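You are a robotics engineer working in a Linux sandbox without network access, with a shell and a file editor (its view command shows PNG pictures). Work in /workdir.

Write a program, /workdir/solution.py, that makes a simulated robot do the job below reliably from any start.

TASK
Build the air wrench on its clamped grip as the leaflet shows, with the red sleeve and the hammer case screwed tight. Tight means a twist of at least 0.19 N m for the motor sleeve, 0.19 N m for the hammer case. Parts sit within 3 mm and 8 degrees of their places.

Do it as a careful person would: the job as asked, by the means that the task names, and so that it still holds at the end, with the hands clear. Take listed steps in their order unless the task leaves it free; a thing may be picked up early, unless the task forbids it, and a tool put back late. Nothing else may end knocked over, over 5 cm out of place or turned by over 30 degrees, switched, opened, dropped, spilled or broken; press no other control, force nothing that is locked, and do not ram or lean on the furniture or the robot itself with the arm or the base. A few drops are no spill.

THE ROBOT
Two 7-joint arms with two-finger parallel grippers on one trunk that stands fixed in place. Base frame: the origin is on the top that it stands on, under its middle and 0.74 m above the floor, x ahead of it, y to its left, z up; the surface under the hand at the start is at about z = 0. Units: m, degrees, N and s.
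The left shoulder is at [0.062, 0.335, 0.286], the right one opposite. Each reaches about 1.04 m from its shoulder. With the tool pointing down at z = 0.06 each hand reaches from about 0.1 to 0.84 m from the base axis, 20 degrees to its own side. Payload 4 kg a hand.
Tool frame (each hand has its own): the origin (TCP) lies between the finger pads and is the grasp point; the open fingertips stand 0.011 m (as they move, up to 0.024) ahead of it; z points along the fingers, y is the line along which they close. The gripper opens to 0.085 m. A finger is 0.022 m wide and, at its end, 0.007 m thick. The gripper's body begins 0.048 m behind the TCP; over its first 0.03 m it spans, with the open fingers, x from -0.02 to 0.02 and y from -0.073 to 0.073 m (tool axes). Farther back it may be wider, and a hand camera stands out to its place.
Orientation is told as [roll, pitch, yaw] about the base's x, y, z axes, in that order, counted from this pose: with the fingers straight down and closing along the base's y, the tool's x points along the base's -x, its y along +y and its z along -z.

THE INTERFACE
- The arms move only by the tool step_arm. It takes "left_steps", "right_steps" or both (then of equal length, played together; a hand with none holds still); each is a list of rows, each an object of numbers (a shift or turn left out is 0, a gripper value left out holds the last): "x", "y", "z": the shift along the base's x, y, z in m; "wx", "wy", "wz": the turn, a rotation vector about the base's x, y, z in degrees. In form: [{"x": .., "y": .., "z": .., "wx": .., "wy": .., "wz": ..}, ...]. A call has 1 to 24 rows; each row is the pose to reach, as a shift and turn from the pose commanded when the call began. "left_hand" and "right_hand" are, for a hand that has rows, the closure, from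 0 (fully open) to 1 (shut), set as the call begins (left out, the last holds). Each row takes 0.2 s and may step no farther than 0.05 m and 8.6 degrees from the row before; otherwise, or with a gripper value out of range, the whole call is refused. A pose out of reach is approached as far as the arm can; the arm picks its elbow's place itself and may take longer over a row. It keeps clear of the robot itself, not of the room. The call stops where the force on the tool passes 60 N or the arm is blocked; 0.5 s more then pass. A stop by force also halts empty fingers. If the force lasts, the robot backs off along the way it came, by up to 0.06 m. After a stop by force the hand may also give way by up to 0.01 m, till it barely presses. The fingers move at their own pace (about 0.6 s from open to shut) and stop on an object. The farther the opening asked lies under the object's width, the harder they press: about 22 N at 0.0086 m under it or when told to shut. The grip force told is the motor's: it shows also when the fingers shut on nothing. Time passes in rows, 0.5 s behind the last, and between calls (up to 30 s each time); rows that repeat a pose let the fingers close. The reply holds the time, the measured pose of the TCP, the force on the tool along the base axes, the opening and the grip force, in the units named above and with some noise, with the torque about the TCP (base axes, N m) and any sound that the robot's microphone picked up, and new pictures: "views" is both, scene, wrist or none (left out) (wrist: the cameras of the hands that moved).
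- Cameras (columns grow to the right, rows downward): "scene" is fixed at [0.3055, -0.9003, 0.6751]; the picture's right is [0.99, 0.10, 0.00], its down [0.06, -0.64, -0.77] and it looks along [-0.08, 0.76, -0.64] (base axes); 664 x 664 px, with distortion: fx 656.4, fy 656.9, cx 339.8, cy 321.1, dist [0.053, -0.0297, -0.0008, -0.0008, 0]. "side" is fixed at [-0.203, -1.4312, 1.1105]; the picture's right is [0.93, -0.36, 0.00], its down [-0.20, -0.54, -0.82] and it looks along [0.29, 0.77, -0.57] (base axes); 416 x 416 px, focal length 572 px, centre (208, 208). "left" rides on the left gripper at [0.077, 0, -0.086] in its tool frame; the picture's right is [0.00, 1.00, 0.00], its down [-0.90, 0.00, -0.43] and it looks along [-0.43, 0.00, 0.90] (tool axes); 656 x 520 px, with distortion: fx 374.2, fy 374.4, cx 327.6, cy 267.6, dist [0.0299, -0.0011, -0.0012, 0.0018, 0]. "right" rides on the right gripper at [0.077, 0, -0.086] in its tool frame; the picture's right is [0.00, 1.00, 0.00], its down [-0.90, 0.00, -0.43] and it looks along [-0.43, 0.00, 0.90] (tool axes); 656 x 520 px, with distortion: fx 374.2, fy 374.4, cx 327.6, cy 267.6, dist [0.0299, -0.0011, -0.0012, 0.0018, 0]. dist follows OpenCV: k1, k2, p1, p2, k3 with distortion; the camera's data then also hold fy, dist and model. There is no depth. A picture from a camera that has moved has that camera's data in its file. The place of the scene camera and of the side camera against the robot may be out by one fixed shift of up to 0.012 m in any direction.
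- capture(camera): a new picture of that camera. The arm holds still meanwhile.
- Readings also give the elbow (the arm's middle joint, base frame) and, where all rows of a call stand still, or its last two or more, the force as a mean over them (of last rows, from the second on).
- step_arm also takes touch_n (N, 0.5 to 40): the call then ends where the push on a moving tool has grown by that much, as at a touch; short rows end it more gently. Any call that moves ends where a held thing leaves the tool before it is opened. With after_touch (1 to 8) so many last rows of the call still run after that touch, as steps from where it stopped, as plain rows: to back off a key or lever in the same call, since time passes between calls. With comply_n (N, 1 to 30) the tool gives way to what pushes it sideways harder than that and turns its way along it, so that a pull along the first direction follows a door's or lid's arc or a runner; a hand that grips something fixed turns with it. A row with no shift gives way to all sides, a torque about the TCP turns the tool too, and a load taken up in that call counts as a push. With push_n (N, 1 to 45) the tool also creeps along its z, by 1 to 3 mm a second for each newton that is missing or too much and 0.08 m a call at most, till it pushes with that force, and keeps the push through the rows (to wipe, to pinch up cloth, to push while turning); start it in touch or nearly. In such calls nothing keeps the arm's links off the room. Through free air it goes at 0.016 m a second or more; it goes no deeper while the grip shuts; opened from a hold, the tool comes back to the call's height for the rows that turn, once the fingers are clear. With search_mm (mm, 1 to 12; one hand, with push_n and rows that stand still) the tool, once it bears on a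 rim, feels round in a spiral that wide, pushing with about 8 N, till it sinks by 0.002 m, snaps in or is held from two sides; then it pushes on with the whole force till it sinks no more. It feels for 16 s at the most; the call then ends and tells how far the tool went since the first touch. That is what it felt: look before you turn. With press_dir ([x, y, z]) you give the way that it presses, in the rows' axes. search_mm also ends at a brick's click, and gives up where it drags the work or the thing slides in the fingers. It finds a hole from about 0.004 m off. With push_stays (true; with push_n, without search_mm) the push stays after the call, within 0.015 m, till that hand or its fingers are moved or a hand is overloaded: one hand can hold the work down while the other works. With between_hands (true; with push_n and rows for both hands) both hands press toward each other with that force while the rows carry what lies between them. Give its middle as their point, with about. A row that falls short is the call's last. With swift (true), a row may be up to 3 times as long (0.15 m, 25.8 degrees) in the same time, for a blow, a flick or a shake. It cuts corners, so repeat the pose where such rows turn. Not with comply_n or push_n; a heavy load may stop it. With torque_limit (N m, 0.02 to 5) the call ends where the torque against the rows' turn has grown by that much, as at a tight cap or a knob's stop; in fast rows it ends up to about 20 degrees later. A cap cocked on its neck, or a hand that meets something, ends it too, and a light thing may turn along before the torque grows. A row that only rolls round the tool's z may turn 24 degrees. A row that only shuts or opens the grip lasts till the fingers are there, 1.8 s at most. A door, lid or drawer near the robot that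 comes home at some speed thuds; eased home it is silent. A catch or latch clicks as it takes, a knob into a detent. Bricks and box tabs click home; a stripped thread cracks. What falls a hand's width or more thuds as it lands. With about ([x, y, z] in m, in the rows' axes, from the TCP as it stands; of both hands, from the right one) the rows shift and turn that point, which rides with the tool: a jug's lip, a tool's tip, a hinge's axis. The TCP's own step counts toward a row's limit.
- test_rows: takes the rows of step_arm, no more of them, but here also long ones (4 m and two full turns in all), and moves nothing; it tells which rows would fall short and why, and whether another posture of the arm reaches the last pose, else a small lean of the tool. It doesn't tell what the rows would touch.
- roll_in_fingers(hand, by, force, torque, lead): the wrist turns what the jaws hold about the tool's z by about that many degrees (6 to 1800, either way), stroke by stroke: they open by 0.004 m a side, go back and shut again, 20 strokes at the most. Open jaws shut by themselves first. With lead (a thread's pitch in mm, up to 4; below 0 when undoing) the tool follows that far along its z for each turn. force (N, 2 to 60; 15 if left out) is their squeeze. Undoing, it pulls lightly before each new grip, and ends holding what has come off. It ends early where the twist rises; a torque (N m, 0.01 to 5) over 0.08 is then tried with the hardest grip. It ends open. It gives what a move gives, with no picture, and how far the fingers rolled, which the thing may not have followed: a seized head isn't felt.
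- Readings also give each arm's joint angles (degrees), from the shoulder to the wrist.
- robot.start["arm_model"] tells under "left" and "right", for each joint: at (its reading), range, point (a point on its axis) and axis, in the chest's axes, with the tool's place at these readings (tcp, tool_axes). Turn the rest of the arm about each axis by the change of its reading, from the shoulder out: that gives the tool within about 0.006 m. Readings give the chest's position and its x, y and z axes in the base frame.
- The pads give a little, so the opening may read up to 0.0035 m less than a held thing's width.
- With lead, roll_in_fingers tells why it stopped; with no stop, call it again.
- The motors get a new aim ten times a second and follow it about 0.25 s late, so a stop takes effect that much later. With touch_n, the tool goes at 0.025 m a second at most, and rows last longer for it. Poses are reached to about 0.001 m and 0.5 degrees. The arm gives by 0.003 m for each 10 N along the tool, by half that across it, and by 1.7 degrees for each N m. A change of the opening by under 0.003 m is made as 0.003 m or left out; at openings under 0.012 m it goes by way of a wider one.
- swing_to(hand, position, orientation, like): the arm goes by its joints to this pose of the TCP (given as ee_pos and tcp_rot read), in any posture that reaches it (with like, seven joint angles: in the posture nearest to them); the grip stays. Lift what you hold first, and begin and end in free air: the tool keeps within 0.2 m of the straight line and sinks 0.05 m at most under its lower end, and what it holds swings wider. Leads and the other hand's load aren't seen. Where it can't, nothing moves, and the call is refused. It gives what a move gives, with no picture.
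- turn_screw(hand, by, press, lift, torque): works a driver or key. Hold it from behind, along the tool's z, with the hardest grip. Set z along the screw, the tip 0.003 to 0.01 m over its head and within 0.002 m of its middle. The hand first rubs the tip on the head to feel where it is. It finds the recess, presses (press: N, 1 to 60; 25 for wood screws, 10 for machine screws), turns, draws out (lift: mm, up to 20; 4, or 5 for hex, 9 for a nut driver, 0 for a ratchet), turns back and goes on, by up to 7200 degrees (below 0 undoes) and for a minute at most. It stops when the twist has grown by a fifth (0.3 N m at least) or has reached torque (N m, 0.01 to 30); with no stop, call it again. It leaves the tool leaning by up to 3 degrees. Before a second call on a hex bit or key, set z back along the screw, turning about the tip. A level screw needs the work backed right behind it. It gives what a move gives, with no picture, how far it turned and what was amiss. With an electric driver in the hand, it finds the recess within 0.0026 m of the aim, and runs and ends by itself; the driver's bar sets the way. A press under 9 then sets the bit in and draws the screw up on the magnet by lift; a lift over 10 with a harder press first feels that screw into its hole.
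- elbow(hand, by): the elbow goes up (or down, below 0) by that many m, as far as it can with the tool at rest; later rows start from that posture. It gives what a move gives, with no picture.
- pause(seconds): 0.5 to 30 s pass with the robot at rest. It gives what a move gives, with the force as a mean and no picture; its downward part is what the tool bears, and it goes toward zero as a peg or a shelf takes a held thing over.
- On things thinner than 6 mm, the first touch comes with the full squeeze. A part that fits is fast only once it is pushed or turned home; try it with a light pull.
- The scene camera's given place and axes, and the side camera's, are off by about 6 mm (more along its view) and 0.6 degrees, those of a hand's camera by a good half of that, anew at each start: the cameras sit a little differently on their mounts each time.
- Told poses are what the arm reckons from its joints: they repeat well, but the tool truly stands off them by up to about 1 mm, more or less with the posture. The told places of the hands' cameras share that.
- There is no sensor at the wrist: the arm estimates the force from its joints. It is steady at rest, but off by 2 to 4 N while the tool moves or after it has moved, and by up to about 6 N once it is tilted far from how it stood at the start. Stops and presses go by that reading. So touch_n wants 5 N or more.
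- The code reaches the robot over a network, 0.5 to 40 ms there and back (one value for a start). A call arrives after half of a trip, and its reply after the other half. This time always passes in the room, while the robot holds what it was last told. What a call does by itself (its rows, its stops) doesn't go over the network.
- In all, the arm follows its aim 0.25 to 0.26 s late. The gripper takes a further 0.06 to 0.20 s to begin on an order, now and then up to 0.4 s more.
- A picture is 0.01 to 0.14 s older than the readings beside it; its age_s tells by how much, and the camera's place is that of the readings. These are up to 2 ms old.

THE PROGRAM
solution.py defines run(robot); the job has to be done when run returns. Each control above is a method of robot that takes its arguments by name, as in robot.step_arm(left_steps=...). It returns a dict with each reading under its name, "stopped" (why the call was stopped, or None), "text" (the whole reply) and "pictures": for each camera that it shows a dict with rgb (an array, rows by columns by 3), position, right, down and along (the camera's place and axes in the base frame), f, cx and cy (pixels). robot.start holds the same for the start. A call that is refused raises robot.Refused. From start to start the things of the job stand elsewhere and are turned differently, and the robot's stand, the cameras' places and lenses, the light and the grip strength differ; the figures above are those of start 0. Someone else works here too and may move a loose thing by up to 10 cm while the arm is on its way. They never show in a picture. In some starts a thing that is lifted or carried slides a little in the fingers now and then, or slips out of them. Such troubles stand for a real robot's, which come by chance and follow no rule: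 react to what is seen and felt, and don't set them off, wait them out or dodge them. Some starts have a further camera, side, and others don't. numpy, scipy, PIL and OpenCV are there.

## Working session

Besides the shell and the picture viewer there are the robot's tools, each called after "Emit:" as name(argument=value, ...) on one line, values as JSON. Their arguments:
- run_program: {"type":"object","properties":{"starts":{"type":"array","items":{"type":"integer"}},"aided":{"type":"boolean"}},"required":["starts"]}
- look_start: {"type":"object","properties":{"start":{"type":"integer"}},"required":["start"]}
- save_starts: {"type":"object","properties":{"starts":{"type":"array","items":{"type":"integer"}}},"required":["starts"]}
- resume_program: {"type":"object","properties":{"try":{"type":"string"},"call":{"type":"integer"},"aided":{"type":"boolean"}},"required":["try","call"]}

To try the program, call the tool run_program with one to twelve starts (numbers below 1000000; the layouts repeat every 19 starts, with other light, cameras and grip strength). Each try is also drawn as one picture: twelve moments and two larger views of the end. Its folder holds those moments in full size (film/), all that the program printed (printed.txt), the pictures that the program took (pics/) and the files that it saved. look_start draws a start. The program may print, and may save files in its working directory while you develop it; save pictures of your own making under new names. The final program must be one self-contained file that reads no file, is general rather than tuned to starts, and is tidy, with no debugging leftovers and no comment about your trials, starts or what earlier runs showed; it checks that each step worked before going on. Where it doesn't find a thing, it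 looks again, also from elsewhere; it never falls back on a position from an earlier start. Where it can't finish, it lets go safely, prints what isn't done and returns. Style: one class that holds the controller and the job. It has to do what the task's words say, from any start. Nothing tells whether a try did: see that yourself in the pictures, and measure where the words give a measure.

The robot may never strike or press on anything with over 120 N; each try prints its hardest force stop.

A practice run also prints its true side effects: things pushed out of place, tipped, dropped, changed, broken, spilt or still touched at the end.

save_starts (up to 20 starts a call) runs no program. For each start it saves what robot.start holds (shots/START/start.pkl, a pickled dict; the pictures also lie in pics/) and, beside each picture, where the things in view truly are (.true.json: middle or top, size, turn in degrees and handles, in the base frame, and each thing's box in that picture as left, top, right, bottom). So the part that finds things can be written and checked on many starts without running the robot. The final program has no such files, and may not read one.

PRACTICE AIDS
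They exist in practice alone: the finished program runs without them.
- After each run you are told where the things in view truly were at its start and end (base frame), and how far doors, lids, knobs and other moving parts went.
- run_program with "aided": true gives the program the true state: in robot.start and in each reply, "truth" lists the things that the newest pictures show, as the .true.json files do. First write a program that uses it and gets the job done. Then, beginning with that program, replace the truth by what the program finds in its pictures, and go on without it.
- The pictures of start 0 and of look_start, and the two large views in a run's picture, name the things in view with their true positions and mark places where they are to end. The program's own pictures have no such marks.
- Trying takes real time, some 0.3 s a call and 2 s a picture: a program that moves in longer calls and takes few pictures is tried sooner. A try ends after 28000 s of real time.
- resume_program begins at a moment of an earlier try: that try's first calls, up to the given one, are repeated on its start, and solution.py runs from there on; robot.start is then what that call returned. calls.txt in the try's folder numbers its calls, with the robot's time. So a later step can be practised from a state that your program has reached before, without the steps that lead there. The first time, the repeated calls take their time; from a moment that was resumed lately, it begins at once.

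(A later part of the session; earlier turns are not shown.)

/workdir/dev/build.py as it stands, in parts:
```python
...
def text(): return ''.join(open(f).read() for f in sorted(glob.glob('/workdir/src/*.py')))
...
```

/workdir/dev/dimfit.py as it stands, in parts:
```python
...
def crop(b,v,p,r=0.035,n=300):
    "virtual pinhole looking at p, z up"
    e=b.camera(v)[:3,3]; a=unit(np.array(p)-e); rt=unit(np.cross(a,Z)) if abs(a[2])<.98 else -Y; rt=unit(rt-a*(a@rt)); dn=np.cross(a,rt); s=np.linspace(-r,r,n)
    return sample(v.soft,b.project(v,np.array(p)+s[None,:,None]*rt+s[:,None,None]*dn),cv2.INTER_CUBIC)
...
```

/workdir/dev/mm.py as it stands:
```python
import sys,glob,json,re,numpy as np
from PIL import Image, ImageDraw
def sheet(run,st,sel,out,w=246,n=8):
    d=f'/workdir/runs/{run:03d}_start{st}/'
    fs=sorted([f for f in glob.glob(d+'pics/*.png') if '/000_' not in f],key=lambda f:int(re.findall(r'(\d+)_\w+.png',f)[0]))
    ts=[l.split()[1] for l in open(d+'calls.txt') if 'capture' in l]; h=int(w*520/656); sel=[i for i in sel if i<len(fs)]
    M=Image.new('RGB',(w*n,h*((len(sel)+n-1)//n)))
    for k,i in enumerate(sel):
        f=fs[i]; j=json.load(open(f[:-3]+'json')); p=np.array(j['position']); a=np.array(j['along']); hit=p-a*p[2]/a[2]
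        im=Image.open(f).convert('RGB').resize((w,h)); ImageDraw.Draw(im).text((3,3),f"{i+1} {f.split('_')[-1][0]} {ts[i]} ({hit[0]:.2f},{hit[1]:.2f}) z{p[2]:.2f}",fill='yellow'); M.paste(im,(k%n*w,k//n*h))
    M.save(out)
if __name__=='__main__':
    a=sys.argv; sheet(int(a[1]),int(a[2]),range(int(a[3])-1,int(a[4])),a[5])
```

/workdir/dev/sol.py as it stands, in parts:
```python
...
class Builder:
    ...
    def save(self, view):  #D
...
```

Emit:
run_program(starts=[5042,5043,5044,5045,5046,5047,5048,5049,5050,5051,5052,5053], aided=false)

```text
start 5042: the program ran to its end; ended at 1326 s after 787 calls; force stops 0; side effects: none; picture: runs/031_start5042/film.png
truly, at the start (base frame, m): sealed bearing middle [0.363, -0.035, 0.005], turned 141.0 degrees; sealed bearing middle [0.363, 0.106, 0.005], turned -178.0 degrees; bronze end plate middle [0.237, 0.293, 0.006], turned 11.0 degrees; vane rotor middle [0.438, 0.096, 0.041], turned -136.0 degrees; motor cylinder middle [0.135, 0.149, 0.02], turned -95.0 degrees; vane middle [0.34, 0.366, 0.023], turned 9.0 degrees; vane middle [0.346, 0.331, 0.023], turned 9.0 degrees; vane middle [0.351, 0.297, 0.023], turned 9.0 degrees; vane middle [0.357, 0.262, 0.023], turned 9.0 degrees; vane middle [0.362, 0.227, 0.023], turned 9.0 degrees; vane middle [0.368, 0.193, 0.023], turned 9.0 degrees; alloy end plate middle [0.057, 0.223, 0.006], turned 81.0 degrees; hammer cage middle [0.263, 0.212, 0.022], turned -143.0 degrees; cam bush middle [0.381, -0.35, 0.006], turned 74.0 degrees; hammer pin middle [0.207, 0.022, 0.015], turned 14.0 degrees; hammer pin middle [0.182, -0.047, 0.015], turned -171.0 degrees
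truly, at the end (base frame, m): sealed bearing middle [0.252, 0.025, 0.043], turned 130.0 degrees; sealed bearing middle [0.252, 0.025, 0.105], turned -159.0 degrees; bronze end plate middle [0.252, 0.026, 0.048], turned 99.0 degrees; vane rotor middle [0.252, 0.025, 0.082], turned -143.0 degrees; motor cylinder middle [0.252, 0.026, 0.074], turned -81.0 degrees; alloy end plate middle [0.252, 0.025, 0.1], turned -81.0 degrees; hammer cage middle [0.252, 0.025, 0.132], turned -81.0 degrees; cam bush middle [0.252, 0.025, 0.13], turned 128.0 degrees; cam spring middle [0.251, 0.026, 0.145], turned 22.0 degrees; drive anvil middle [0.252, 0.025, 0.169], turned -82.0 degrees; motor sleeve middle [0.252, 0.025, 0.075], turned 19.0 degrees; hammer case middle [0.252, 0.025, 0.149], turned 58.0 degrees; green cell middle [0.364, -0.534, 0.025], turned -81.0 degrees; green cell middle [0.358, -0.493, 0.025], turned -81.0 degrees; green cell middle [0.371, -0.576, 0.025], turned -81.0 degrees; green cell middle [0.351, -0.451, 0.025], turned -81.0 degrees

start 5043: the program ran to its end; ended at 1430 s after 816 calls; force stops 0; side effects: none; picture: runs/031_start5043/film.png
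truly, at the start (base frame, m): sealed bearing middle [0.302, 0.36, 0.005], turned -139.0 degrees; sealed bearing middle [0.276, 0.085, 0.005], turned 19.0 degrees; bronze end plate middle [0.182, 0.116, 0.006], turned -10.0 degrees; vane rotor middle [0.555, -0.385, 0.041], turned -146.0 degrees; motor cylinder middle [0.088, 0.087, 0.02], turned -36.0 degrees; vane middle [0.34, 0.316, 0.023], turned 9.0 degrees; vane middle [0.346, 0.281, 0.023], turned 9.0 degrees; vane middle [0.351, 0.247, 0.023], turned 9.0 degrees; vane middle [0.357, 0.212, 0.023], turned 9.0 degrees; vane middle [0.362, 0.177, 0.023], turned 9.0 degrees; vane middle [0.368, 0.143, 0.023], turned 9.0 degrees; alloy end plate middle [0.231, 0.276, 0.006], turned -5.0 degrees; hammer cage middle [0.438, -0.021, 0.022], turned -60.0 degrees; cam bush middle [0.47, -0.099, 0.006], turned 169.0 degrees; hammer pin middle [0.347, -0.348, 0.015], turned -98.0 degrees; hammer pin middle [0.316, -0.092, 0.015], turned 73.0 degrees
truly, at the end (base frame, m): sealed bearing middle [0.252, -0.025, 0.105], turned 169.0 degrees; sealed bearing middle [0.252, -0.025, 0.043], turned 58.0 degrees; bronze end plate middle [0.252, -0.025, 0.048], turned 99.0 degrees; vane rotor middle [0.252, -0.024, 0.082], turned -79.0 degrees; motor cylinder middle [0.252, -0.025, 0.074], turned -81.0 degrees; vane middle [0.247, -0.038, 0.074], turned -110.0 degrees; vane middle [0.243, -0.014, 0.074], turned -49.0 degrees; vane middle [0.257, -0.011, 0.074], turned -111.0 degrees; vane middle [0.265, -0.022, 0.074], turned 10.0 degrees; alloy end plate middle [0.252, -0.025, 0.1], turned 99.0 degrees; hammer cage middle [0.252, -0.024, 0.132], turned -81.0 degrees; cam bush middle [0.252, -0.024, 0.13], turned -179.0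 degrees; hammer pin middle [0.25, -0.009, 0.139], turned -48.0 degrees; cam spring middle [0.253, -0.024, 0.145], turned -127.0 degrees; drive anvil middle [0.253, -0.024, 0.169], turned -81.0 degrees; motor sleeve middle [0.252, -0.025, 0.075], turned 102.0 degrees
Trying again: the cylinder is not where it was
Trying again: the anvil stood out of line

start 5044: the program ran to its end; ended at 1531 s after 871 calls; force stops 0; side effects: none; picture: runs/031_start5044/film.png
truly, at the start (base frame, m): sealed bearing middle [0.431, 0.049, 0.005], turned -27.0 degrees; sealed bearing middle [0.4, 0.363, 0.005], turned -68.0 degrees; bronze end plate middle [0.166, 0.37, 0.006], turned 65.0 degrees; vane rotor middle [0.129, -0.23, 0.041], turned -72.0 degrees; motor cylinder middle [0.272, 0.191, 0.02], turned -127.0 degrees; vane middle [0.34, 0.366, 0.023], turned 9.0 degrees; vane middle [0.346, 0.331, 0.023], turned 9.0 degrees; vane middle [0.351, 0.297, 0.023], turned 9.0 degrees; vane middle [0.357, 0.262, 0.023], turned 9.0 degrees; vane middle [0.362, 0.227, 0.023], turned 9.0 degrees; vane middle [0.368, 0.193, 0.023], turned 9.0 degrees; alloy end plate middle [0.184, 0.143, 0.006], turned -15.0 degrees; hammer cage middle [0.565, -0.184, 0.022], turned 152.0 degrees; cam bush middle [0.197, 0.041, 0.006], turned -142.0 degrees; hammer pin middle [0.396, -0.012, 0.015], turned 17.0 degrees; hammer pin middle [0.482, -0.172, 0.015], turned 62.0 degrees
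truly, at the end (base frame, m): sealed bearing middle [0.253, 0.025, 0.043], turned -99.0 degrees; sealed bearing middle [0.252, 0.026, 0.105], turned -141.0 degrees; bronze end plate middle [0.252, 0.025, 0.048], turned -81.0 degrees; vane rotor middle [0.253, 0.025, 0.082], turned 158.0 degrees; motor cylinder middle [0.253, 0.026, 0.074], turned -81.0 degrees; alloy end plate middle [0.252, 0.026, 0.1], turned -81.0 degrees; hammer cage middle [0.252, 0.025, 0.132], turned -81.0 degrees; hammer pin middle [0.25, 0.041, 0.139], turned 113.0 degrees; drive anvil middle [0.252, 0.026, 0.169], turned -79.0 degrees; motor sleeve middle [0.252, 0.025, 0.075], turned 61.0 degrees; hammer case middle [0.252, 0.025, 0.149], turned -43.0 degrees; green cell middle [0.364, -0.534, 0.025], turned -81.0 degrees; green cell middle [0.358, -0.493, 0.025], turned -81.0 degrees; green cell middle [0.371, -0.576, 0.025], turned -81.0 degrees; green cell middle [0.351, -0.451, 0.025], turned -81.0 degrees; green cell middle [0.418, -0.526, 0.025], turned -81.0 degrees
Trying again: the bush is not where it was
Trying again: the anvil has moved

start 5045: the program ran to its end; ended at 1483 s after 863 calls; force stops 0; side effects: none; picture: runs/031_start5045/film.png
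truly, at the start (base frame, m): sealed bearing middle [0.313, -0.037, 0.005], turned -123.0 degrees; sealed bearing middle [0.083, 0.169, 0.005], turned 150.0 degrees; bronze end plate middle [0.454, 0.403, 0.006], turned 141.0 degrees; vane rotor middle [0.294, -0.23, 0.041], turned -88.0 degrees; motor cylinder middle [0.435, 0.258, 0.02], turned 50.0 degrees; vane middle [0.34, 0.366, 0.023], turned 9.0 degrees; vane middle [0.346, 0.331, 0.023], turned 9.0 degrees; vane middle [0.351, 0.297, 0.023], turned 9.0 degrees; vane middle [0.357, 0.262, 0.023], turned 9.0 degrees; vane middle [0.362, 0.227, 0.023], turned 9.0 degrees; vane middle [0.368, 0.193, 0.023], turned 9.0 degrees; alloy end plate middle [0.172, 0.295, 0.006], turned -80.0 degrees; hammer cage middle [0.361, -0.257, 0.022], turned 88.0 degrees; cam bush middle [0.158, -0.092, 0.006], turned 130.0 degrees; hammer pin middle [0.295, -0.35, 0.015], turned 4.0 degrees; hammer pin middle [0.319, -0.125, 0.015], turned 128.0 degrees
truly, at the end (base frame, m): sealed bearing middle [0.252, 0.025, 0.043], turned -124.0 degrees; sealed bearing middle [0.253, 0.026, 0.105], turned -122.0 degrees; bronze end plate middle [0.253, 0.025, 0.048], turned 99.0 degrees; vane rotor middle [0.253, 0.025, 0.082], turned -82.0 degrees; motor cylinder middle [0.252, 0.026, 0.074], turned -81.0 degrees; alloy end plate middle [0.253, 0.026, 0.1], turned 99.0 degrees; hammer cage middle [0.253, 0.026, 0.132], turned 98.0 degrees; cam bush middle [0.253, 0.026, 0.13], turned 148.0 degrees; hammer pin middle [0.251, 0.041, 0.139], turned 22.0 degrees; drive anvil middle [0.253, 0.025, 0.169], turned -78.0 degrees; motor sleeve middle [0.252, 0.025, 0.075], turned -13.0 degrees; hammer case middle [0.252, 0.025, 0.149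], turned 16.0 degrees; green cell middle [0.364, -0.534, 0.025], turned -81.0 degrees; green cell middle [0.358, -0.493, 0.025], turned -81.0 degrees; green cell middle [0.371, -0.576, 0.025], turned -81.0 degrees; green cell middle [0.351, -0.451, 0.025], turned -81.0 degrees
Trying again: the cylinder is not where it was

start 5046: the program ran to its end; ended at 1332 s after 780 calls; force stops 0; side effects: none; picture: runs/031_start5046/film.png
truly, at the start (base frame, m): sealed bearing middle [0.429, 0.087, 0.005], turned 21.0 degrees; sealed bearing middle [0.428, 0.2, 0.005], turned 173.0 degrees; bronze end plate middle [0.248, 0.247, 0.006], turned 146.0 degrees; vane rotor middle [0.388, -0.014, 0.041], turned -67.0 degrees; motor cylinder middle [0.164, 0.264, 0.02], turned -164.0 degrees; vane middle [0.34, 0.366, 0.023], turned 9.0 degrees; vane middle [0.346, 0.331, 0.023], turned 9.0 degrees; vane middle [0.351, 0.297, 0.023], turned 9.0 degrees; vane middle [0.357, 0.262, 0.023], turned 9.0 degrees; vane middle [0.362, 0.227, 0.023], turned 9.0 degrees; vane middle [0.368, 0.193, 0.023], turned 9.0 degrees; alloy end plate middle [0.139, 0.016, 0.006], turned -161.0 degrees; hammer cage middle [0.274, 0.158, 0.022], turned 9.0 degrees; cam bush middle [0.352, 0.099, 0.006], turned -163.0 degrees; hammer pin middle [0.313, -0.023, 0.015], turned -106.0 degrees; hammer pin middle [0.285, -0.147, 0.015], turned -49.0 degrees
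truly, at the end (base frame, m): sealed bearing middle [0.252, 0.025, 0.105], turned 39.0 degrees; bronze end plate middle [0.253, 0.026, 0.048], turned -81.0 degrees; vane rotor middle [0.253, 0.025, 0.082], turned -23.0 degrees; motor cylinder middle [0.252, 0.025, 0.074], turned -81.0 degrees; vane middle [0.261, 0.014, 0.074], turned -54.0 degrees; vane middle [0.266, 0.027, 0.074], turned 8.0 degrees; vane middle [0.244, 0.037, 0.074], turned -53.0 degrees; vane middle [0.258, 0.038, 0.074], turned -112.0 degrees; alloy end plate middle [0.252, 0.025, 0.1], turned -81.0 degrees; hammer cage middle [0.253, 0.026, 0.132], turned -81.0 degrees; hammer pin middle [0.251, 0.041, 0.139], turned -98.0 degrees; hammer pin middle [0.255, 0.01, 0.139], turned -50.0 degrees; cam spring middle [0.253, 0.025, 0.145], turned -103.0 degrees; drive anvil middle [0.253, 0.025, 0.169], turned -80.0 degrees; motor sleeve middle [0.252, 0.025, 0.075], turned 70.0 degrees; hammer case middle [0.252, 0.025, 0.149], turned 38.0 degrees

start 5047: the program ran to its end; ended at 1531 s after 921 calls; force stops 0; side effects: none; picture: runs/031_start5047/film.png
truly, at the start (base frame, m): sealed bearing middle [0.163, 0.509, 0.005], turned -51.0 degrees; bronze end plate middle [0.109, 0.225, 0.006], turned 57.0 degrees; vane rotor middle [0.334, -0.013, 0.041], turned -171.0 degrees; motor cylinder middle [0.22, 0.425, 0.02], turned 84.0 degrees; vane middle [0.34, 0.466, 0.023], turned 9.0 degrees; vane middle [0.346, 0.431, 0.023], turned 9.0 degrees; vane middle [0.351, 0.397, 0.023], turned 9.0 degrees; vane middle [0.357, 0.362, 0.023], turned 9.0 degrees; vane middle [0.362, 0.327, 0.023], turned 9.0 degrees; vane middle [0.368, 0.293, 0.023], turned 9.0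 degrees; alloy end plate middle [0.164, 0.09, 0.006], turned 69.0 degrees; hammer cage middle [0.256, -0.051, 0.022], turned 1.0 degrees; cam bush middle [0.374, 0.225, 0.006], turned -99.0 degrees; hammer pin middle [0.439, 0.125, 0.015], turned 6.0 degrees; hammer pin middle [0.426, 0.196, 0.015], turned 1.0 degrees; cam spring middle [0.314, 0.236, 0.009], turned 119.0 degrees
truly, at the end (base frame, m): bronze end plate middle [0.252, 0.126, 0.048], turned 99.0 degrees; vane rotor middle [0.252, 0.125, 0.082], turned -142.0 degrees; motor cylinder middle [0.252, 0.125, 0.074], turned -81.0 degrees; alloy end plate middle [0.252, 0.125, 0.1], turned 99.0 degrees; hammer cage middle [0.253, 0.125, 0.132], turned 99.0 degrees; drive anvil middle [0.253, 0.125, 0.169], turned -81.0 degrees; motor sleeve middle [0.252, 0.125, 0.075], turned -27.0 degrees; hammer case middle [0.252, 0.125, 0.149], turned -38.0 degrees; green cell middle [0.377, -0.517, 0.025], turned -81.0 degrees; green cell middle [0.371, -0.476, 0.025], turned -81.0 degrees; green cell middle [0.364, -0.434, 0.025], turned -81.0 degrees; green cell middle [0.431, -0.509, 0.025], turned -81.0 degrees; green cell middle [0.424, -0.467, 0.025], turned -81.0 degrees; green cell middle [0.358, -0.393, 0.025], turned -81.0 degrees; green cell middle [0.418, -0.426, 0.025], turned -81.0 degrees; green cell middle [0.411, -0.384, 0.025], turned -81.0 degrees
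Trying again: the vane is not where it was
Trying again: the sleeve is not where it was

start 5048: the program ran to its end; ended at 1472 s after 845 calls; force stops 0; side effects: none; picture: runs/031_start5048/film.png
truly, at the start (base frame, m): sealed bearing middle [0.272, 0.189, 0.005], turned 168.0 degrees; sealed bearing middle [0.198, -0.049, 0.005], turned 4.0 degrees; bronze end plate middle [0.108, -0.11, 0.006], turned -146.0 degrees; vane rotor middle [0.188, -0.311, 0.041], turned -37.0 degrees; motor cylinder middle [0.254, 0.069, 0.02], turned -115.0 degrees; vane middle [0.39, 0.216, 0.023], turned 9.0 degrees; vane middle [0.396, 0.181, 0.023], turned 9.0 degrees; vane middle [0.401, 0.147, 0.023], turned 9.0 degrees; vane middle [0.407, 0.112, 0.023], turned 9.0 degrees; vane middle [0.412, 0.077, 0.023], turned 9.0 degrees; vane middle [0.418, 0.043, 0.023], turned 9.0 degrees; alloy end plate middle [0.283, -0.017, 0.006], turned 74.0 degrees; hammer cage middle [0.606, -0.348, 0.022], turned 166.0 degrees; cam bush middle [0.329, -0.18, 0.006], turned -153.0 degrees; hammer pin middle [0.327, -0.373, 0.015], turned 173.0 degrees; hammer pin middle [0.324, -0.401, 0.015], turned 39.0 degrees
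truly, at the end (base frame, m): sealed bearing middle [0.303, -0.124, 0.043], turned -6.0 degrees; vane rotor middle [0.303, -0.124, 0.082], turned -138.0 degrees; motor cylinder middle [0.303, -0.124, 0.074], turned -81.0 degrees; alloy end plate middle [0.303, -0.124, 0.1], turned -81.0 degrees; hammer cage middle [0.303, -0.124, 0.132], turned -81.0 degrees; cam bush middle [0.303, -0.124, 0.13], turned -163.0 degrees; cam spring middle [0.303, -0.124, 0.145], turned 31.0 degrees; drive anvil middle [0.302, -0.124, 0.169], turned -79.0 degrees; motor sleeve middle [0.302, -0.125, 0.075], turned -56.0 degrees; hammer case middle [0.302, -0.125, 0.149], turned 110.0 degrees; green cell middle [0.401, -0.601, 0.025], turned -81.0 degrees; green cell middle [0.408, -0.643, 0.025], turned -81.0 degrees; green cell middle [0.454, -0.593, 0.025], turned -81.0 degrees; green cell middle [0.461, -0.634, 0.025], turned -81.0 degrees; green cell middle [0.414, -0.684, 0.025], turned -81.0 degrees; green cell middle [0.468, -0.676, 0.025], turned -81.0 degrees

start 5049: the program ran to its end; ended at 1322 s after 808 calls; force stops 0; side effects: none; picture: runs/031_start5049/film.png
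truly, at the start (base frame, m): sealed bearing middle [0.511, -0.11, 0.005], turned 90.0 degrees; sealed bearing middle [0.122, 0.102, 0.005], turned -171.0 degrees; bronze end plate middle [0.316, -0.012, 0.006], turned -128.0 degrees; vane rotor middle [0.214, -0.136, 0.041], turned 26.0 degrees; motor cylinder middle [0.472, 0.278, 0.02], turned 26.0 degrees; vane middle [0.39, 0.216, 0.023], turned 9.0 degrees; vane middle [0.396, 0.181, 0.023], turned 9.0 degrees; vane middle [0.401, 0.147, 0.023], turned 9.0 degrees; vane middle [0.407, 0.112, 0.023], turned 9.0 degrees; vane middle [0.412, 0.077, 0.023], turned 9.0 degrees; vane middle [0.418, 0.043, 0.023], turned 9.0 degrees; alloy end plate middle [0.492, 0.066, 0.006], turned -98.0 degrees; hammer cage middle [0.161, -0.289, 0.022], turned 29.0 degrees; cam bush middle [0.418, -0.306, 0.006], turned -88.0 degrees; hammer pin middle [0.426, -0.356, 0.015], turned -118.0 degrees; hammer pin middle [0.213, -0.419, 0.015], turned 48.0 degrees
truly, at the end (base frame, m): sealed bearing middle [0.303, -0.125, 0.043], turned 48.0 degrees; sealed bearing middle [0.302, -0.124, 0.105], turned 150.0 degrees; bronze end plate middle [0.303, -0.125, 0.048], turned -81.0 degrees; vane rotor middle [0.302, -0.125, 0.082], turned 39.0 degrees; motor cylinder middle [0.302, -0.124, 0.074], turned -82.0 degrees; alloy end plate middle [0.302, -0.124, 0.1], turned -81.0 degrees; hammer cage middle [0.302, -0.125, 0.132], turned 99.0 degrees; cam bush middle [0.302, -0.125, 0.13], turned -44.0 degrees; drive anvil middle [0.302, -0.125, 0.169], turned -81.0 degrees; motor sleeve middle [0.302, -0.125, 0.075], turned -11.0 degrees; hammer case middle [0.302, -0.125, 0.149], turned -171.0 degrees; green cell middle [0.401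, -0.601, 0.025], turned -81.0 degrees; green cell middle [0.408, -0.643, 0.025], turned -81.0 degrees; green cell middle [0.454, -0.593, 0.025], turned -81.0 degrees; green cell middle [0.461, -0.634, 0.025], turned -81.0 degrees; green cell middle [0.414, -0.684, 0.025], turned -81.0 degrees
Trying again: the anvil has moved

start 5050: the program ran to its end; ended at 1479 s after 854 calls; force stops 0; side effects: none; picture: runs/031_start5050/film.png
truly, at the start (base frame, m): sealed bearing middle [0.313, 0.104, 0.005], turned 41.0 degrees; sealed bearing middle [0.47, 0.265, 0.005], turned 177.0 degrees; bronze end plate middle [0.101, 0.202, 0.006], turned -29.0 degrees; vane rotor middle [0.542, -0.348, 0.041], turned -105.0 degrees; motor cylinder middle [0.274, 0.246, 0.02], turned 155.0 degrees; vane middle [0.34, 0.266, 0.023], turned 9.0 degrees; vane middle [0.346, 0.231, 0.023], turned 9.0 degrees; vane middle [0.351, 0.197, 0.023], turned 9.0 degrees; vane middle [0.357, 0.162, 0.023], turned 9.0 degrees; vane middle [0.362, 0.127, 0.023], turned 9.0 degrees; vane middle [0.368, 0.093, 0.023], turned 9.0 degrees; alloy end plate middle [0.417, 0.043, 0.006], turned -157.0 degrees; hammer cage middle [0.216, 0.123, 0.022], turned -101.0 degrees; cam bush middle [0.308, -0.331, 0.006], turned -149.0 degrees; hammer pin middle [0.382, -0.461, 0.015], turned -62.0 degrees; hammer pin middle [0.536, -0.3, 0.015], turned 55.0 degrees
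truly, at the end (base frame, m): sealed bearing middle [0.252, -0.075, 0.105], turned 51.0 degrees; sealed bearing middle [0.252, -0.075, 0.043], turned 106.0 degrees; bronze end plate middle [0.253, -0.075, 0.048], turned 99.0 degrees; vane rotor middle [0.252, -0.075, 0.082], turned -21.0 degrees; motor cylinder middle [0.252, -0.074, 0.074], turned 98.0 degrees; alloy end plate middle [0.253, -0.075, 0.1], turned 99.0 degrees; hammer cage middle [0.252, -0.075, 0.132], turned -81.0 degrees; hammer pin middle [0.25, -0.059, 0.139], turned 73.0 degrees; hammer pin middle [0.255, -0.091, 0.139], turned 105.0 degrees; cam spring middle [0.252, -0.074, 0.145], turned 144.0 degrees; drive anvil middle [0.252, -0.075, 0.169], turned -82.0 degrees; motor sleeve middle [0.252, -0.075, 0.075], turned 64.0 degrees; hammer case middle [0.252, -0.075, 0.149], turned -26.0 degrees; green cell middle [0.351, -0.551, 0.025], turned -81.0 degrees; green cell middle [0.358, -0.593, 0.025], turned -81.0 degrees; green cell middle [0.405, -0.543, 0.025], turned -81.0 degrees
Trying again: the anvil is not in the fingers

start 5051: the program ran to its end; ended at 1509 s after 832 calls; force stops 0; side effects: none; picture: runs/031_start5051/film.png
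truly, at the start (base frame, m): sealed bearing middle [0.475, 0.048, 0.005], turned -113.0 degrees; sealed bearing middle [0.222, -0.139, 0.005], turned -91.0 degrees; bronze end plate middle [0.449, -0.035, 0.006], turned 31.0 degrees; vane rotor middle [0.264, -0.416, 0.041], turned -169.0 degrees; motor cylinder middle [0.178, 0.2, 0.02], turned 27.0 degrees; vane middle [0.39, 0.216, 0.023], turned 9.0 degrees; vane middle [0.396, 0.181, 0.023], turned 9.0 degrees; vane middle [0.401, 0.147, 0.023], turned 9.0 degrees; vane middle [0.407, 0.112, 0.023], turned 9.0 degrees; vane middle [0.412, 0.077, 0.023], turned 9.0 degrees; vane middle [0.418, 0.043, 0.023], turned 9.0 degrees; alloy end plate middle [0.309, 0.25, 0.006], turned -137.0 degrees; hammer cage middle [0.305, -0.215, 0.022], turned -62.0 degrees; cam bush middle [0.232, -0.07, 0.006], turned 118.0 degrees; hammer pin middle [0.465, -0.49, 0.015], turned -106.0 degrees; hammer pin middle [0.348, -0.282, 0.015], turned -158.0 degrees
truly, at the end (base frame, m): sealed bearing middle [0.302, -0.125, 0.043], turned 146.0 degrees; sealed bearing middle [0.303, -0.125, 0.105], turned -123.0 degrees; bronze end plate middle [0.302, -0.125, 0.048], turned 99.0 degrees; vane rotor middle [0.303, -0.125, 0.082], turned -143.0 degrees; alloy end plate middle [0.303, -0.125, 0.1], turned 99.0 degrees; hammer cage middle [0.303, -0.125, 0.132], turned -81.0 degrees; cam bush middle [0.303, -0.125, 0.13], turned 140.0 degrees; hammer pin middle [0.3, -0.109, 0.139], turned -41.0 degrees; hammer pin middle [0.306, -0.14, 0.139], turned -162.0 degrees; cam spring middle [0.304, -0.124, 0.145], turned 83.0 degrees; drive anvil middle [0.303, -0.125, 0.169], turned -81.0 degrees; motor sleeve middle [0.302,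 -0.125, 0.075], turned -5.0 degrees; hammer case middle [0.302, -0.125, 0.149], turned 47.0 degrees; green cell middle [0.401, -0.601, 0.025], turned -81.0 degrees; green cell middle [0.408, -0.643, 0.025], turned -81.0 degrees; green cell middle [0.454, -0.593, 0.025], turned -81.0 degrees
Trying again: the vane is not in the fingers
Trying again: the vane is not in the fingers
Trying again: the sleeve is not in the fingers
Trying again: the anvil is not in the fingers

start 5052: the program ran to its end; ended at 1527 s after 900 calls; force stops 0; side effects: none; picture: runs/031_start5052/film.png
truly, at the start (base frame, m): sealed bearing middle [0.049, 0.091, 0.005], turned 153.0 degrees; sealed bearing middle [0.192, 0.445, 0.005], turned -54.0 degrees; bronze end plate middle [0.089, -0.133, 0.006], turned -118.0 degrees; vane rotor middle [0.258, 0.096, 0.041], turned -146.0 degrees; motor cylinder middle [0.17, 0.156, 0.02], turned 91.0 degrees; vane middle [0.29, 0.316, 0.023], turned 9.0 degrees; vane middle [0.296, 0.281, 0.023], turned 9.0 degrees; vane middle [0.301, 0.247, 0.023], turned 9.0 degrees; vane middle [0.307, 0.212, 0.023], turned 9.0 degrees; vane middle [0.312, 0.177, 0.023], turned 9.0 degrees; vane middle [0.318, 0.143, 0.023], turned 9.0 degrees; alloy end plate middle [0.159, 0.298, 0.006], turned 152.0 degrees; hammer cage middle [0.131, 0.028, 0.022], turned -17.0 degrees; cam bush middle [0.235, -0.244, 0.006], turned 99.0 degrees; hammer pin middle [0.272, -0.255, 0.015], turned 29.0 degrees; hammer pin middle [0.272, -0.226, 0.015], turned -46.0 degrees
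truly, at the end (base frame, m): sealed bearing middle [0.202, -0.024, 0.105], turned -155.0 degrees; bronze end plate middle [0.202, -0.024, 0.048], turned 99.0 degrees; vane rotor middle [0.202, -0.024, 0.082], turned -142.0 degrees; motor cylinder middle [0.202, -0.025, 0.074], turned 99.0 degrees; alloy end plate middle [0.202, -0.024, 0.1], turned 99.0 degrees; hammer cage middle [0.202, -0.025, 0.132], turned -81.0 degrees; cam bush middle [0.202, -0.025, 0.13], turned 99.0 degrees; hammer pin middle [0.2, -0.009, 0.139], turned 9.0 degrees; cam spring middle [0.202, -0.024, 0.145], turned 134.0 degrees; drive anvil middle [0.203, -0.024, 0.169], turned -80.0 degrees; motor sleeve middle [0.202, -0.025, 0.075], turned 162.0 degrees; hammer case middle [0.202, -0.025, 0.149], turned -10.0 degrees; green cell middle [0.308, -0.543, 0.025], turned -81.0 degrees; green cell middle [0.301, -0.501, 0.025], turned -81.0 degrees; green cell middle [0.361, -0.534, 0.025], turned -81.0 degrees; green cell middle [0.355, -0.493, 0.025], turned -81.0 degrees
Trying again: the vane is not in the fingers
Trying again: the bearing is not in the fingers
Trying again: the sleeve is not where it was

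start 5053: the program ran to its end; ended at 1379 s after 815 calls; force stops 0; side effects: none; picture: runs/031_start5053/film.png
truly, at the start (base frame, m): sealed bearing middle [0.078, -0.009, 0.005], turned -109.0 degrees; sealed bearing middle [0.39, -0.245, 0.005], turned -3.0 degrees; bronze end plate middle [0.459, -0.039, 0.006], turned 68.0 degrees; vane rotor middle [0.291, -0.53, 0.041], turned -87.0 degrees; motor cylinder middle [0.297, 0.058, 0.02], turned 30.0 degrees; vane middle [0.39, 0.216, 0.023], turned 9.0 degrees; vane middle [0.396, 0.181, 0.023], turned 9.0 degrees; vane middle [0.401, 0.147, 0.023], turned 9.0 degrees; vane middle [0.407, 0.112, 0.023], turned 9.0 degrees; vane middle [0.412, 0.077, 0.023], turned 9.0 degrees; vane middle [0.418, 0.043, 0.023], turned 9.0 degrees; alloy end plate middle [0.208, 0.211, 0.006], turned 178.0 degrees; hammer cage middle [0.139, 0.039, 0.022], turned -167.0 degrees; cam bush middle [0.635, -0.291, 0.006], turned 178.0 degrees; hammer pin middle [0.373, -0.384, 0.015], turned 176.0 degrees; hammer pin middle [0.268, -0.443, 0.015], turned 90.0 degrees
truly, at the end (base frame, m): sealed bearing middle [0.303, -0.125, 0.105], turned -130.0 degrees; sealed bearing middle [0.303, -0.125, 0.043], turned -44.0 degrees; bronze end plate middle [0.303, -0.125, 0.048], turned 99.0 degrees; vane rotor middle [0.303, -0.125, 0.082], turned -23.0 degrees; motor cylinder middle [0.303, -0.125, 0.074], turned 99.0 degrees; vane middle [0.288, -0.127, 0.074], turned 8.0 degrees; vane middle [0.308, -0.113, 0.074], turned 66.0 degrees; vane middle [0.316, -0.123, 0.074], turned 10.0 degrees; alloy end plate middle [0.303, -0.125, 0.1], turned -81.0 degrees; hammer cage middle [0.303, -0.125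, 0.132], turned 99.0 degrees; cam bush middle [0.303, -0.125, 0.13], turned -83.0 degrees; hammer pin middle [0.305, -0.14, 0.139], turned -128.0 degrees; hammer pin middle [0.3, -0.11, 0.139], turned 164.0 degrees; cam spring middle [0.303, -0.125, 0.145], turned 136.0 degrees; drive anvil middle [0.303, -0.125, 0.169], turned -83.0 degrees; motor sleeve middle [0.302, -0.125, 0.075], turned -1.0 degrees
```

```bash
cd /workdir; cmp solution.py solution_v12_final.py && echo same; cat runs/031_*/printed.txt | sort | uniq -c; python3 - <<'E'
from PIL import Image, ImageDraw
import glob
fs=sorted(glob.glob('runs/031_start*/film.png'))
M=Image.new('RGB',(1600,1200))
for k,f in enumerate(fs):
    im=Image.open(f).crop((120,600,520,1000)); ImageDraw.Draw(im).text((5,5),f.split('/')[1],fill='yellow'); M.paste(im,(k%4*400,k//4*400))
M.save('/tmp/end031.png')
E
cd dev; python3 mm.py 31 5051 33 80 /tmp/m1.png; python3 mm.py 31 5052 33 80 /tmp/m2.png
```

```text
same
      2 Trying again: the anvil has moved
      2 Trying again: the anvil is not in the fingers
      1 Trying again: the anvil stood out of line
      1 Trying again: the bearing is not in the fingers
      1 Trying again: the bush is not where it was
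      2 Trying again: the cylinder is not where it was
      1 Trying again: the sleeve is not in the fingers
      2 Trying again: the sleeve is not where it was
      3 Trying again: the vane is not in the fingers
      1 Trying again: the vane is not where it was
```

View /tmp/end031.png

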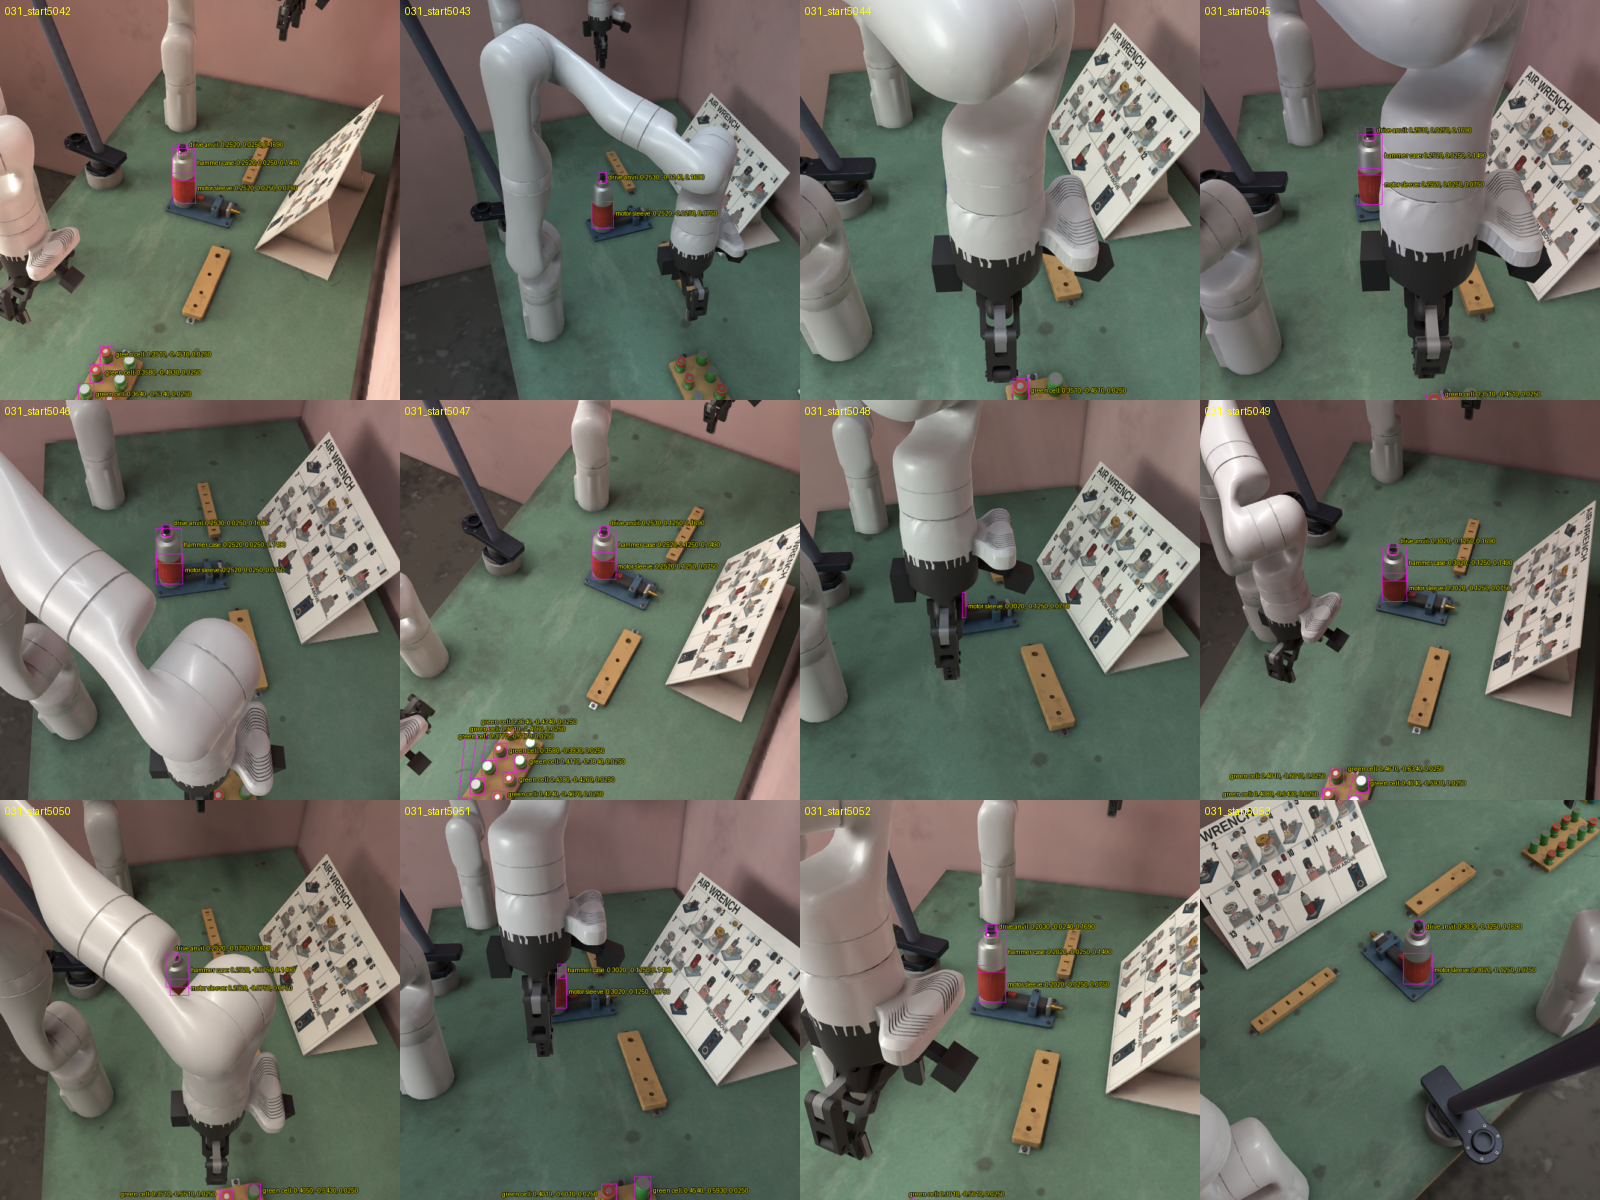

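View /tmp/m1.png

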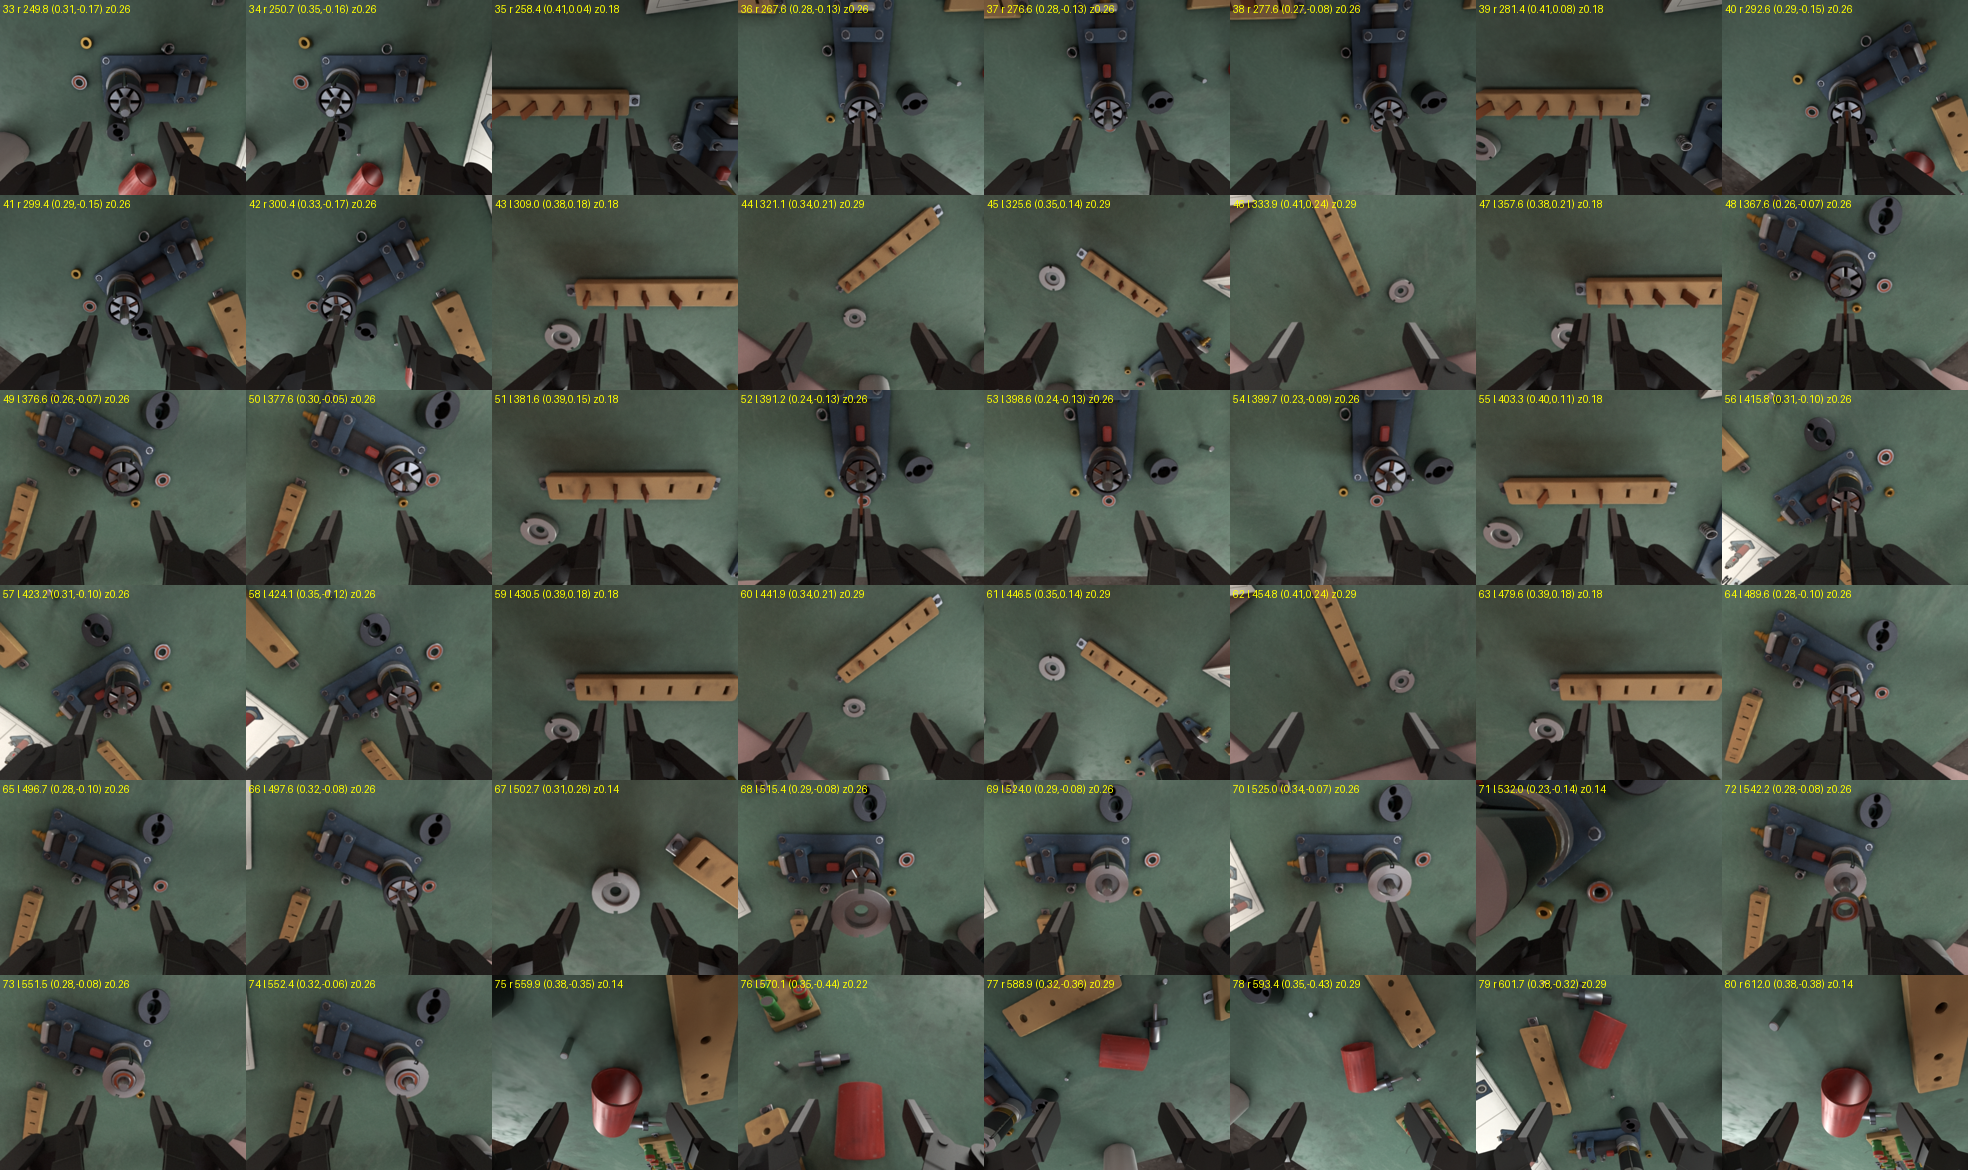

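View /tmp/m2.png

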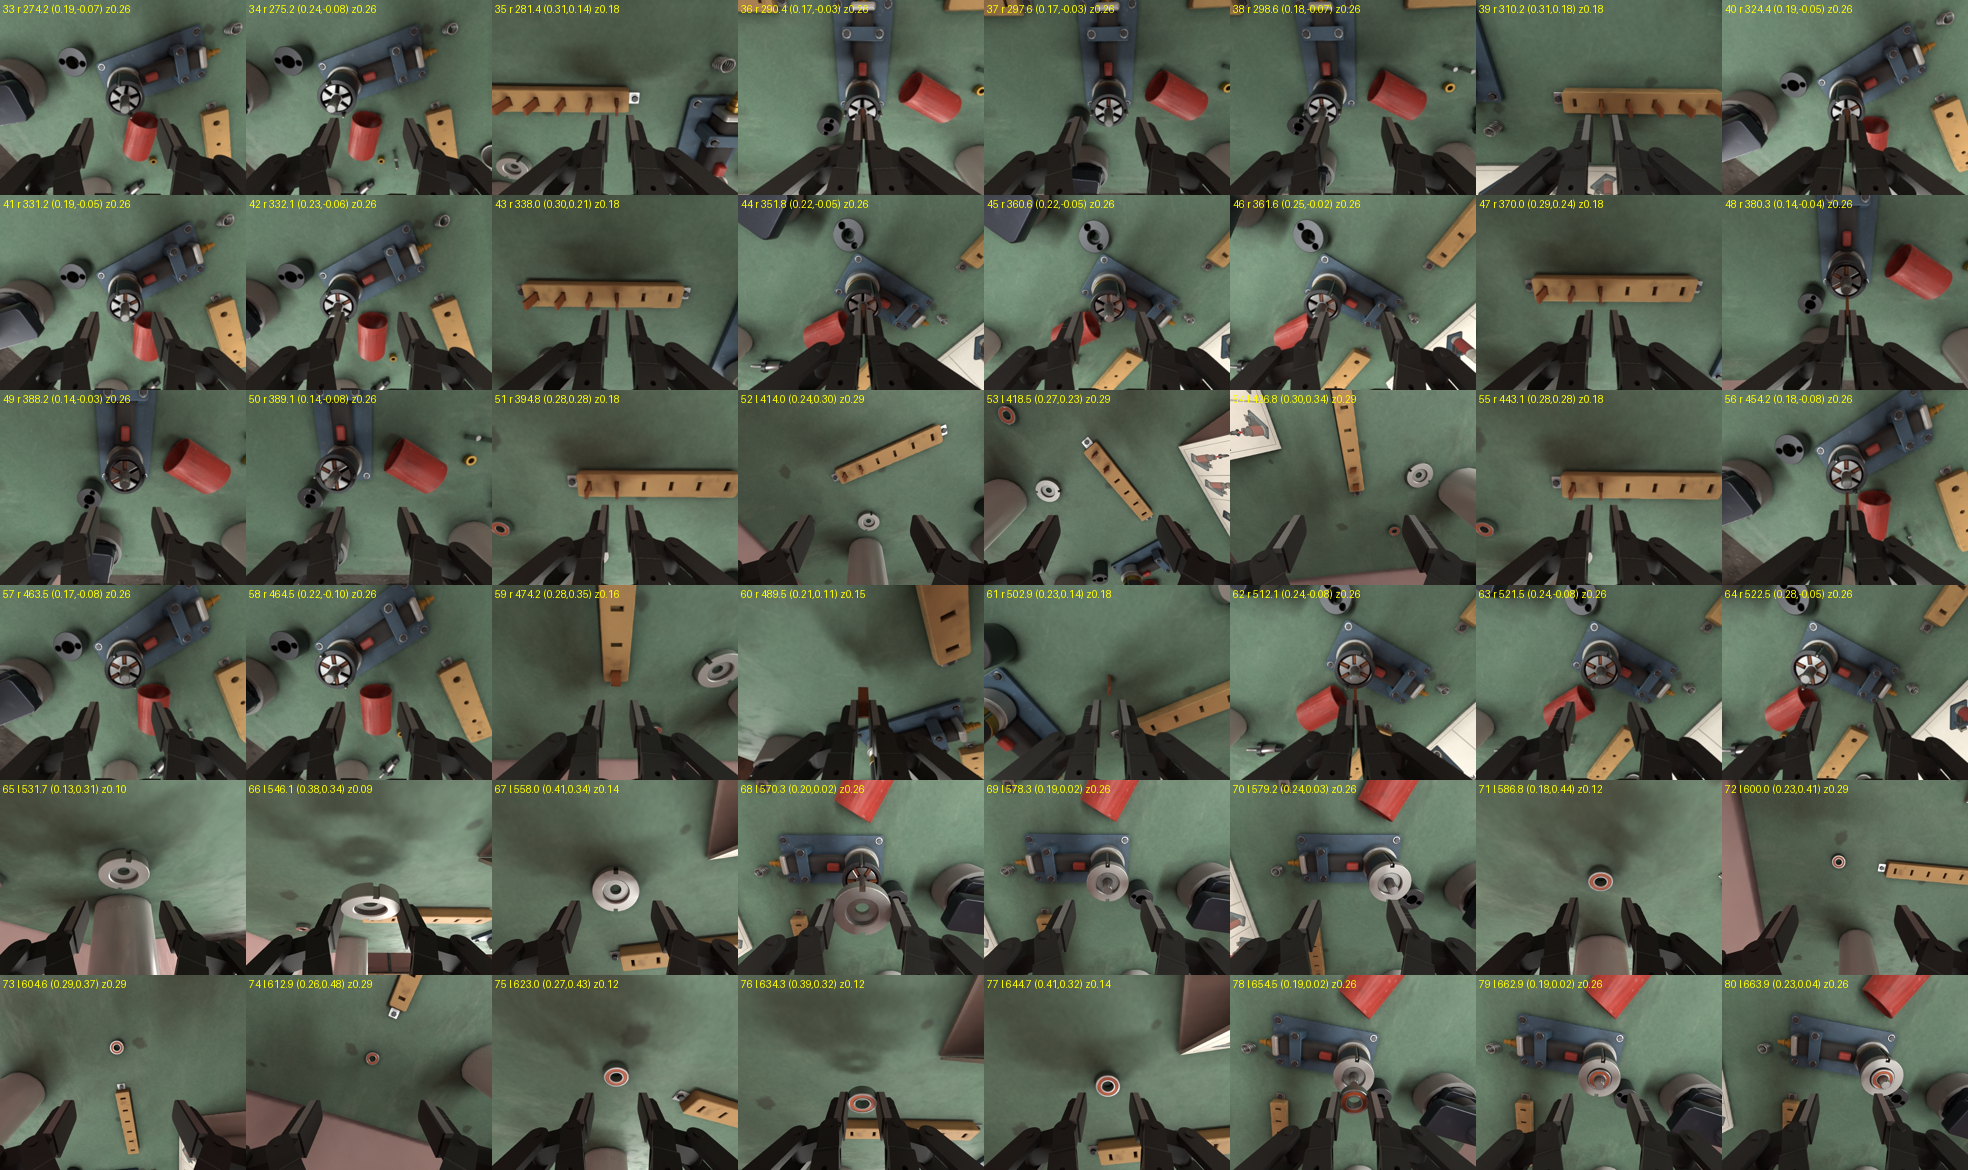

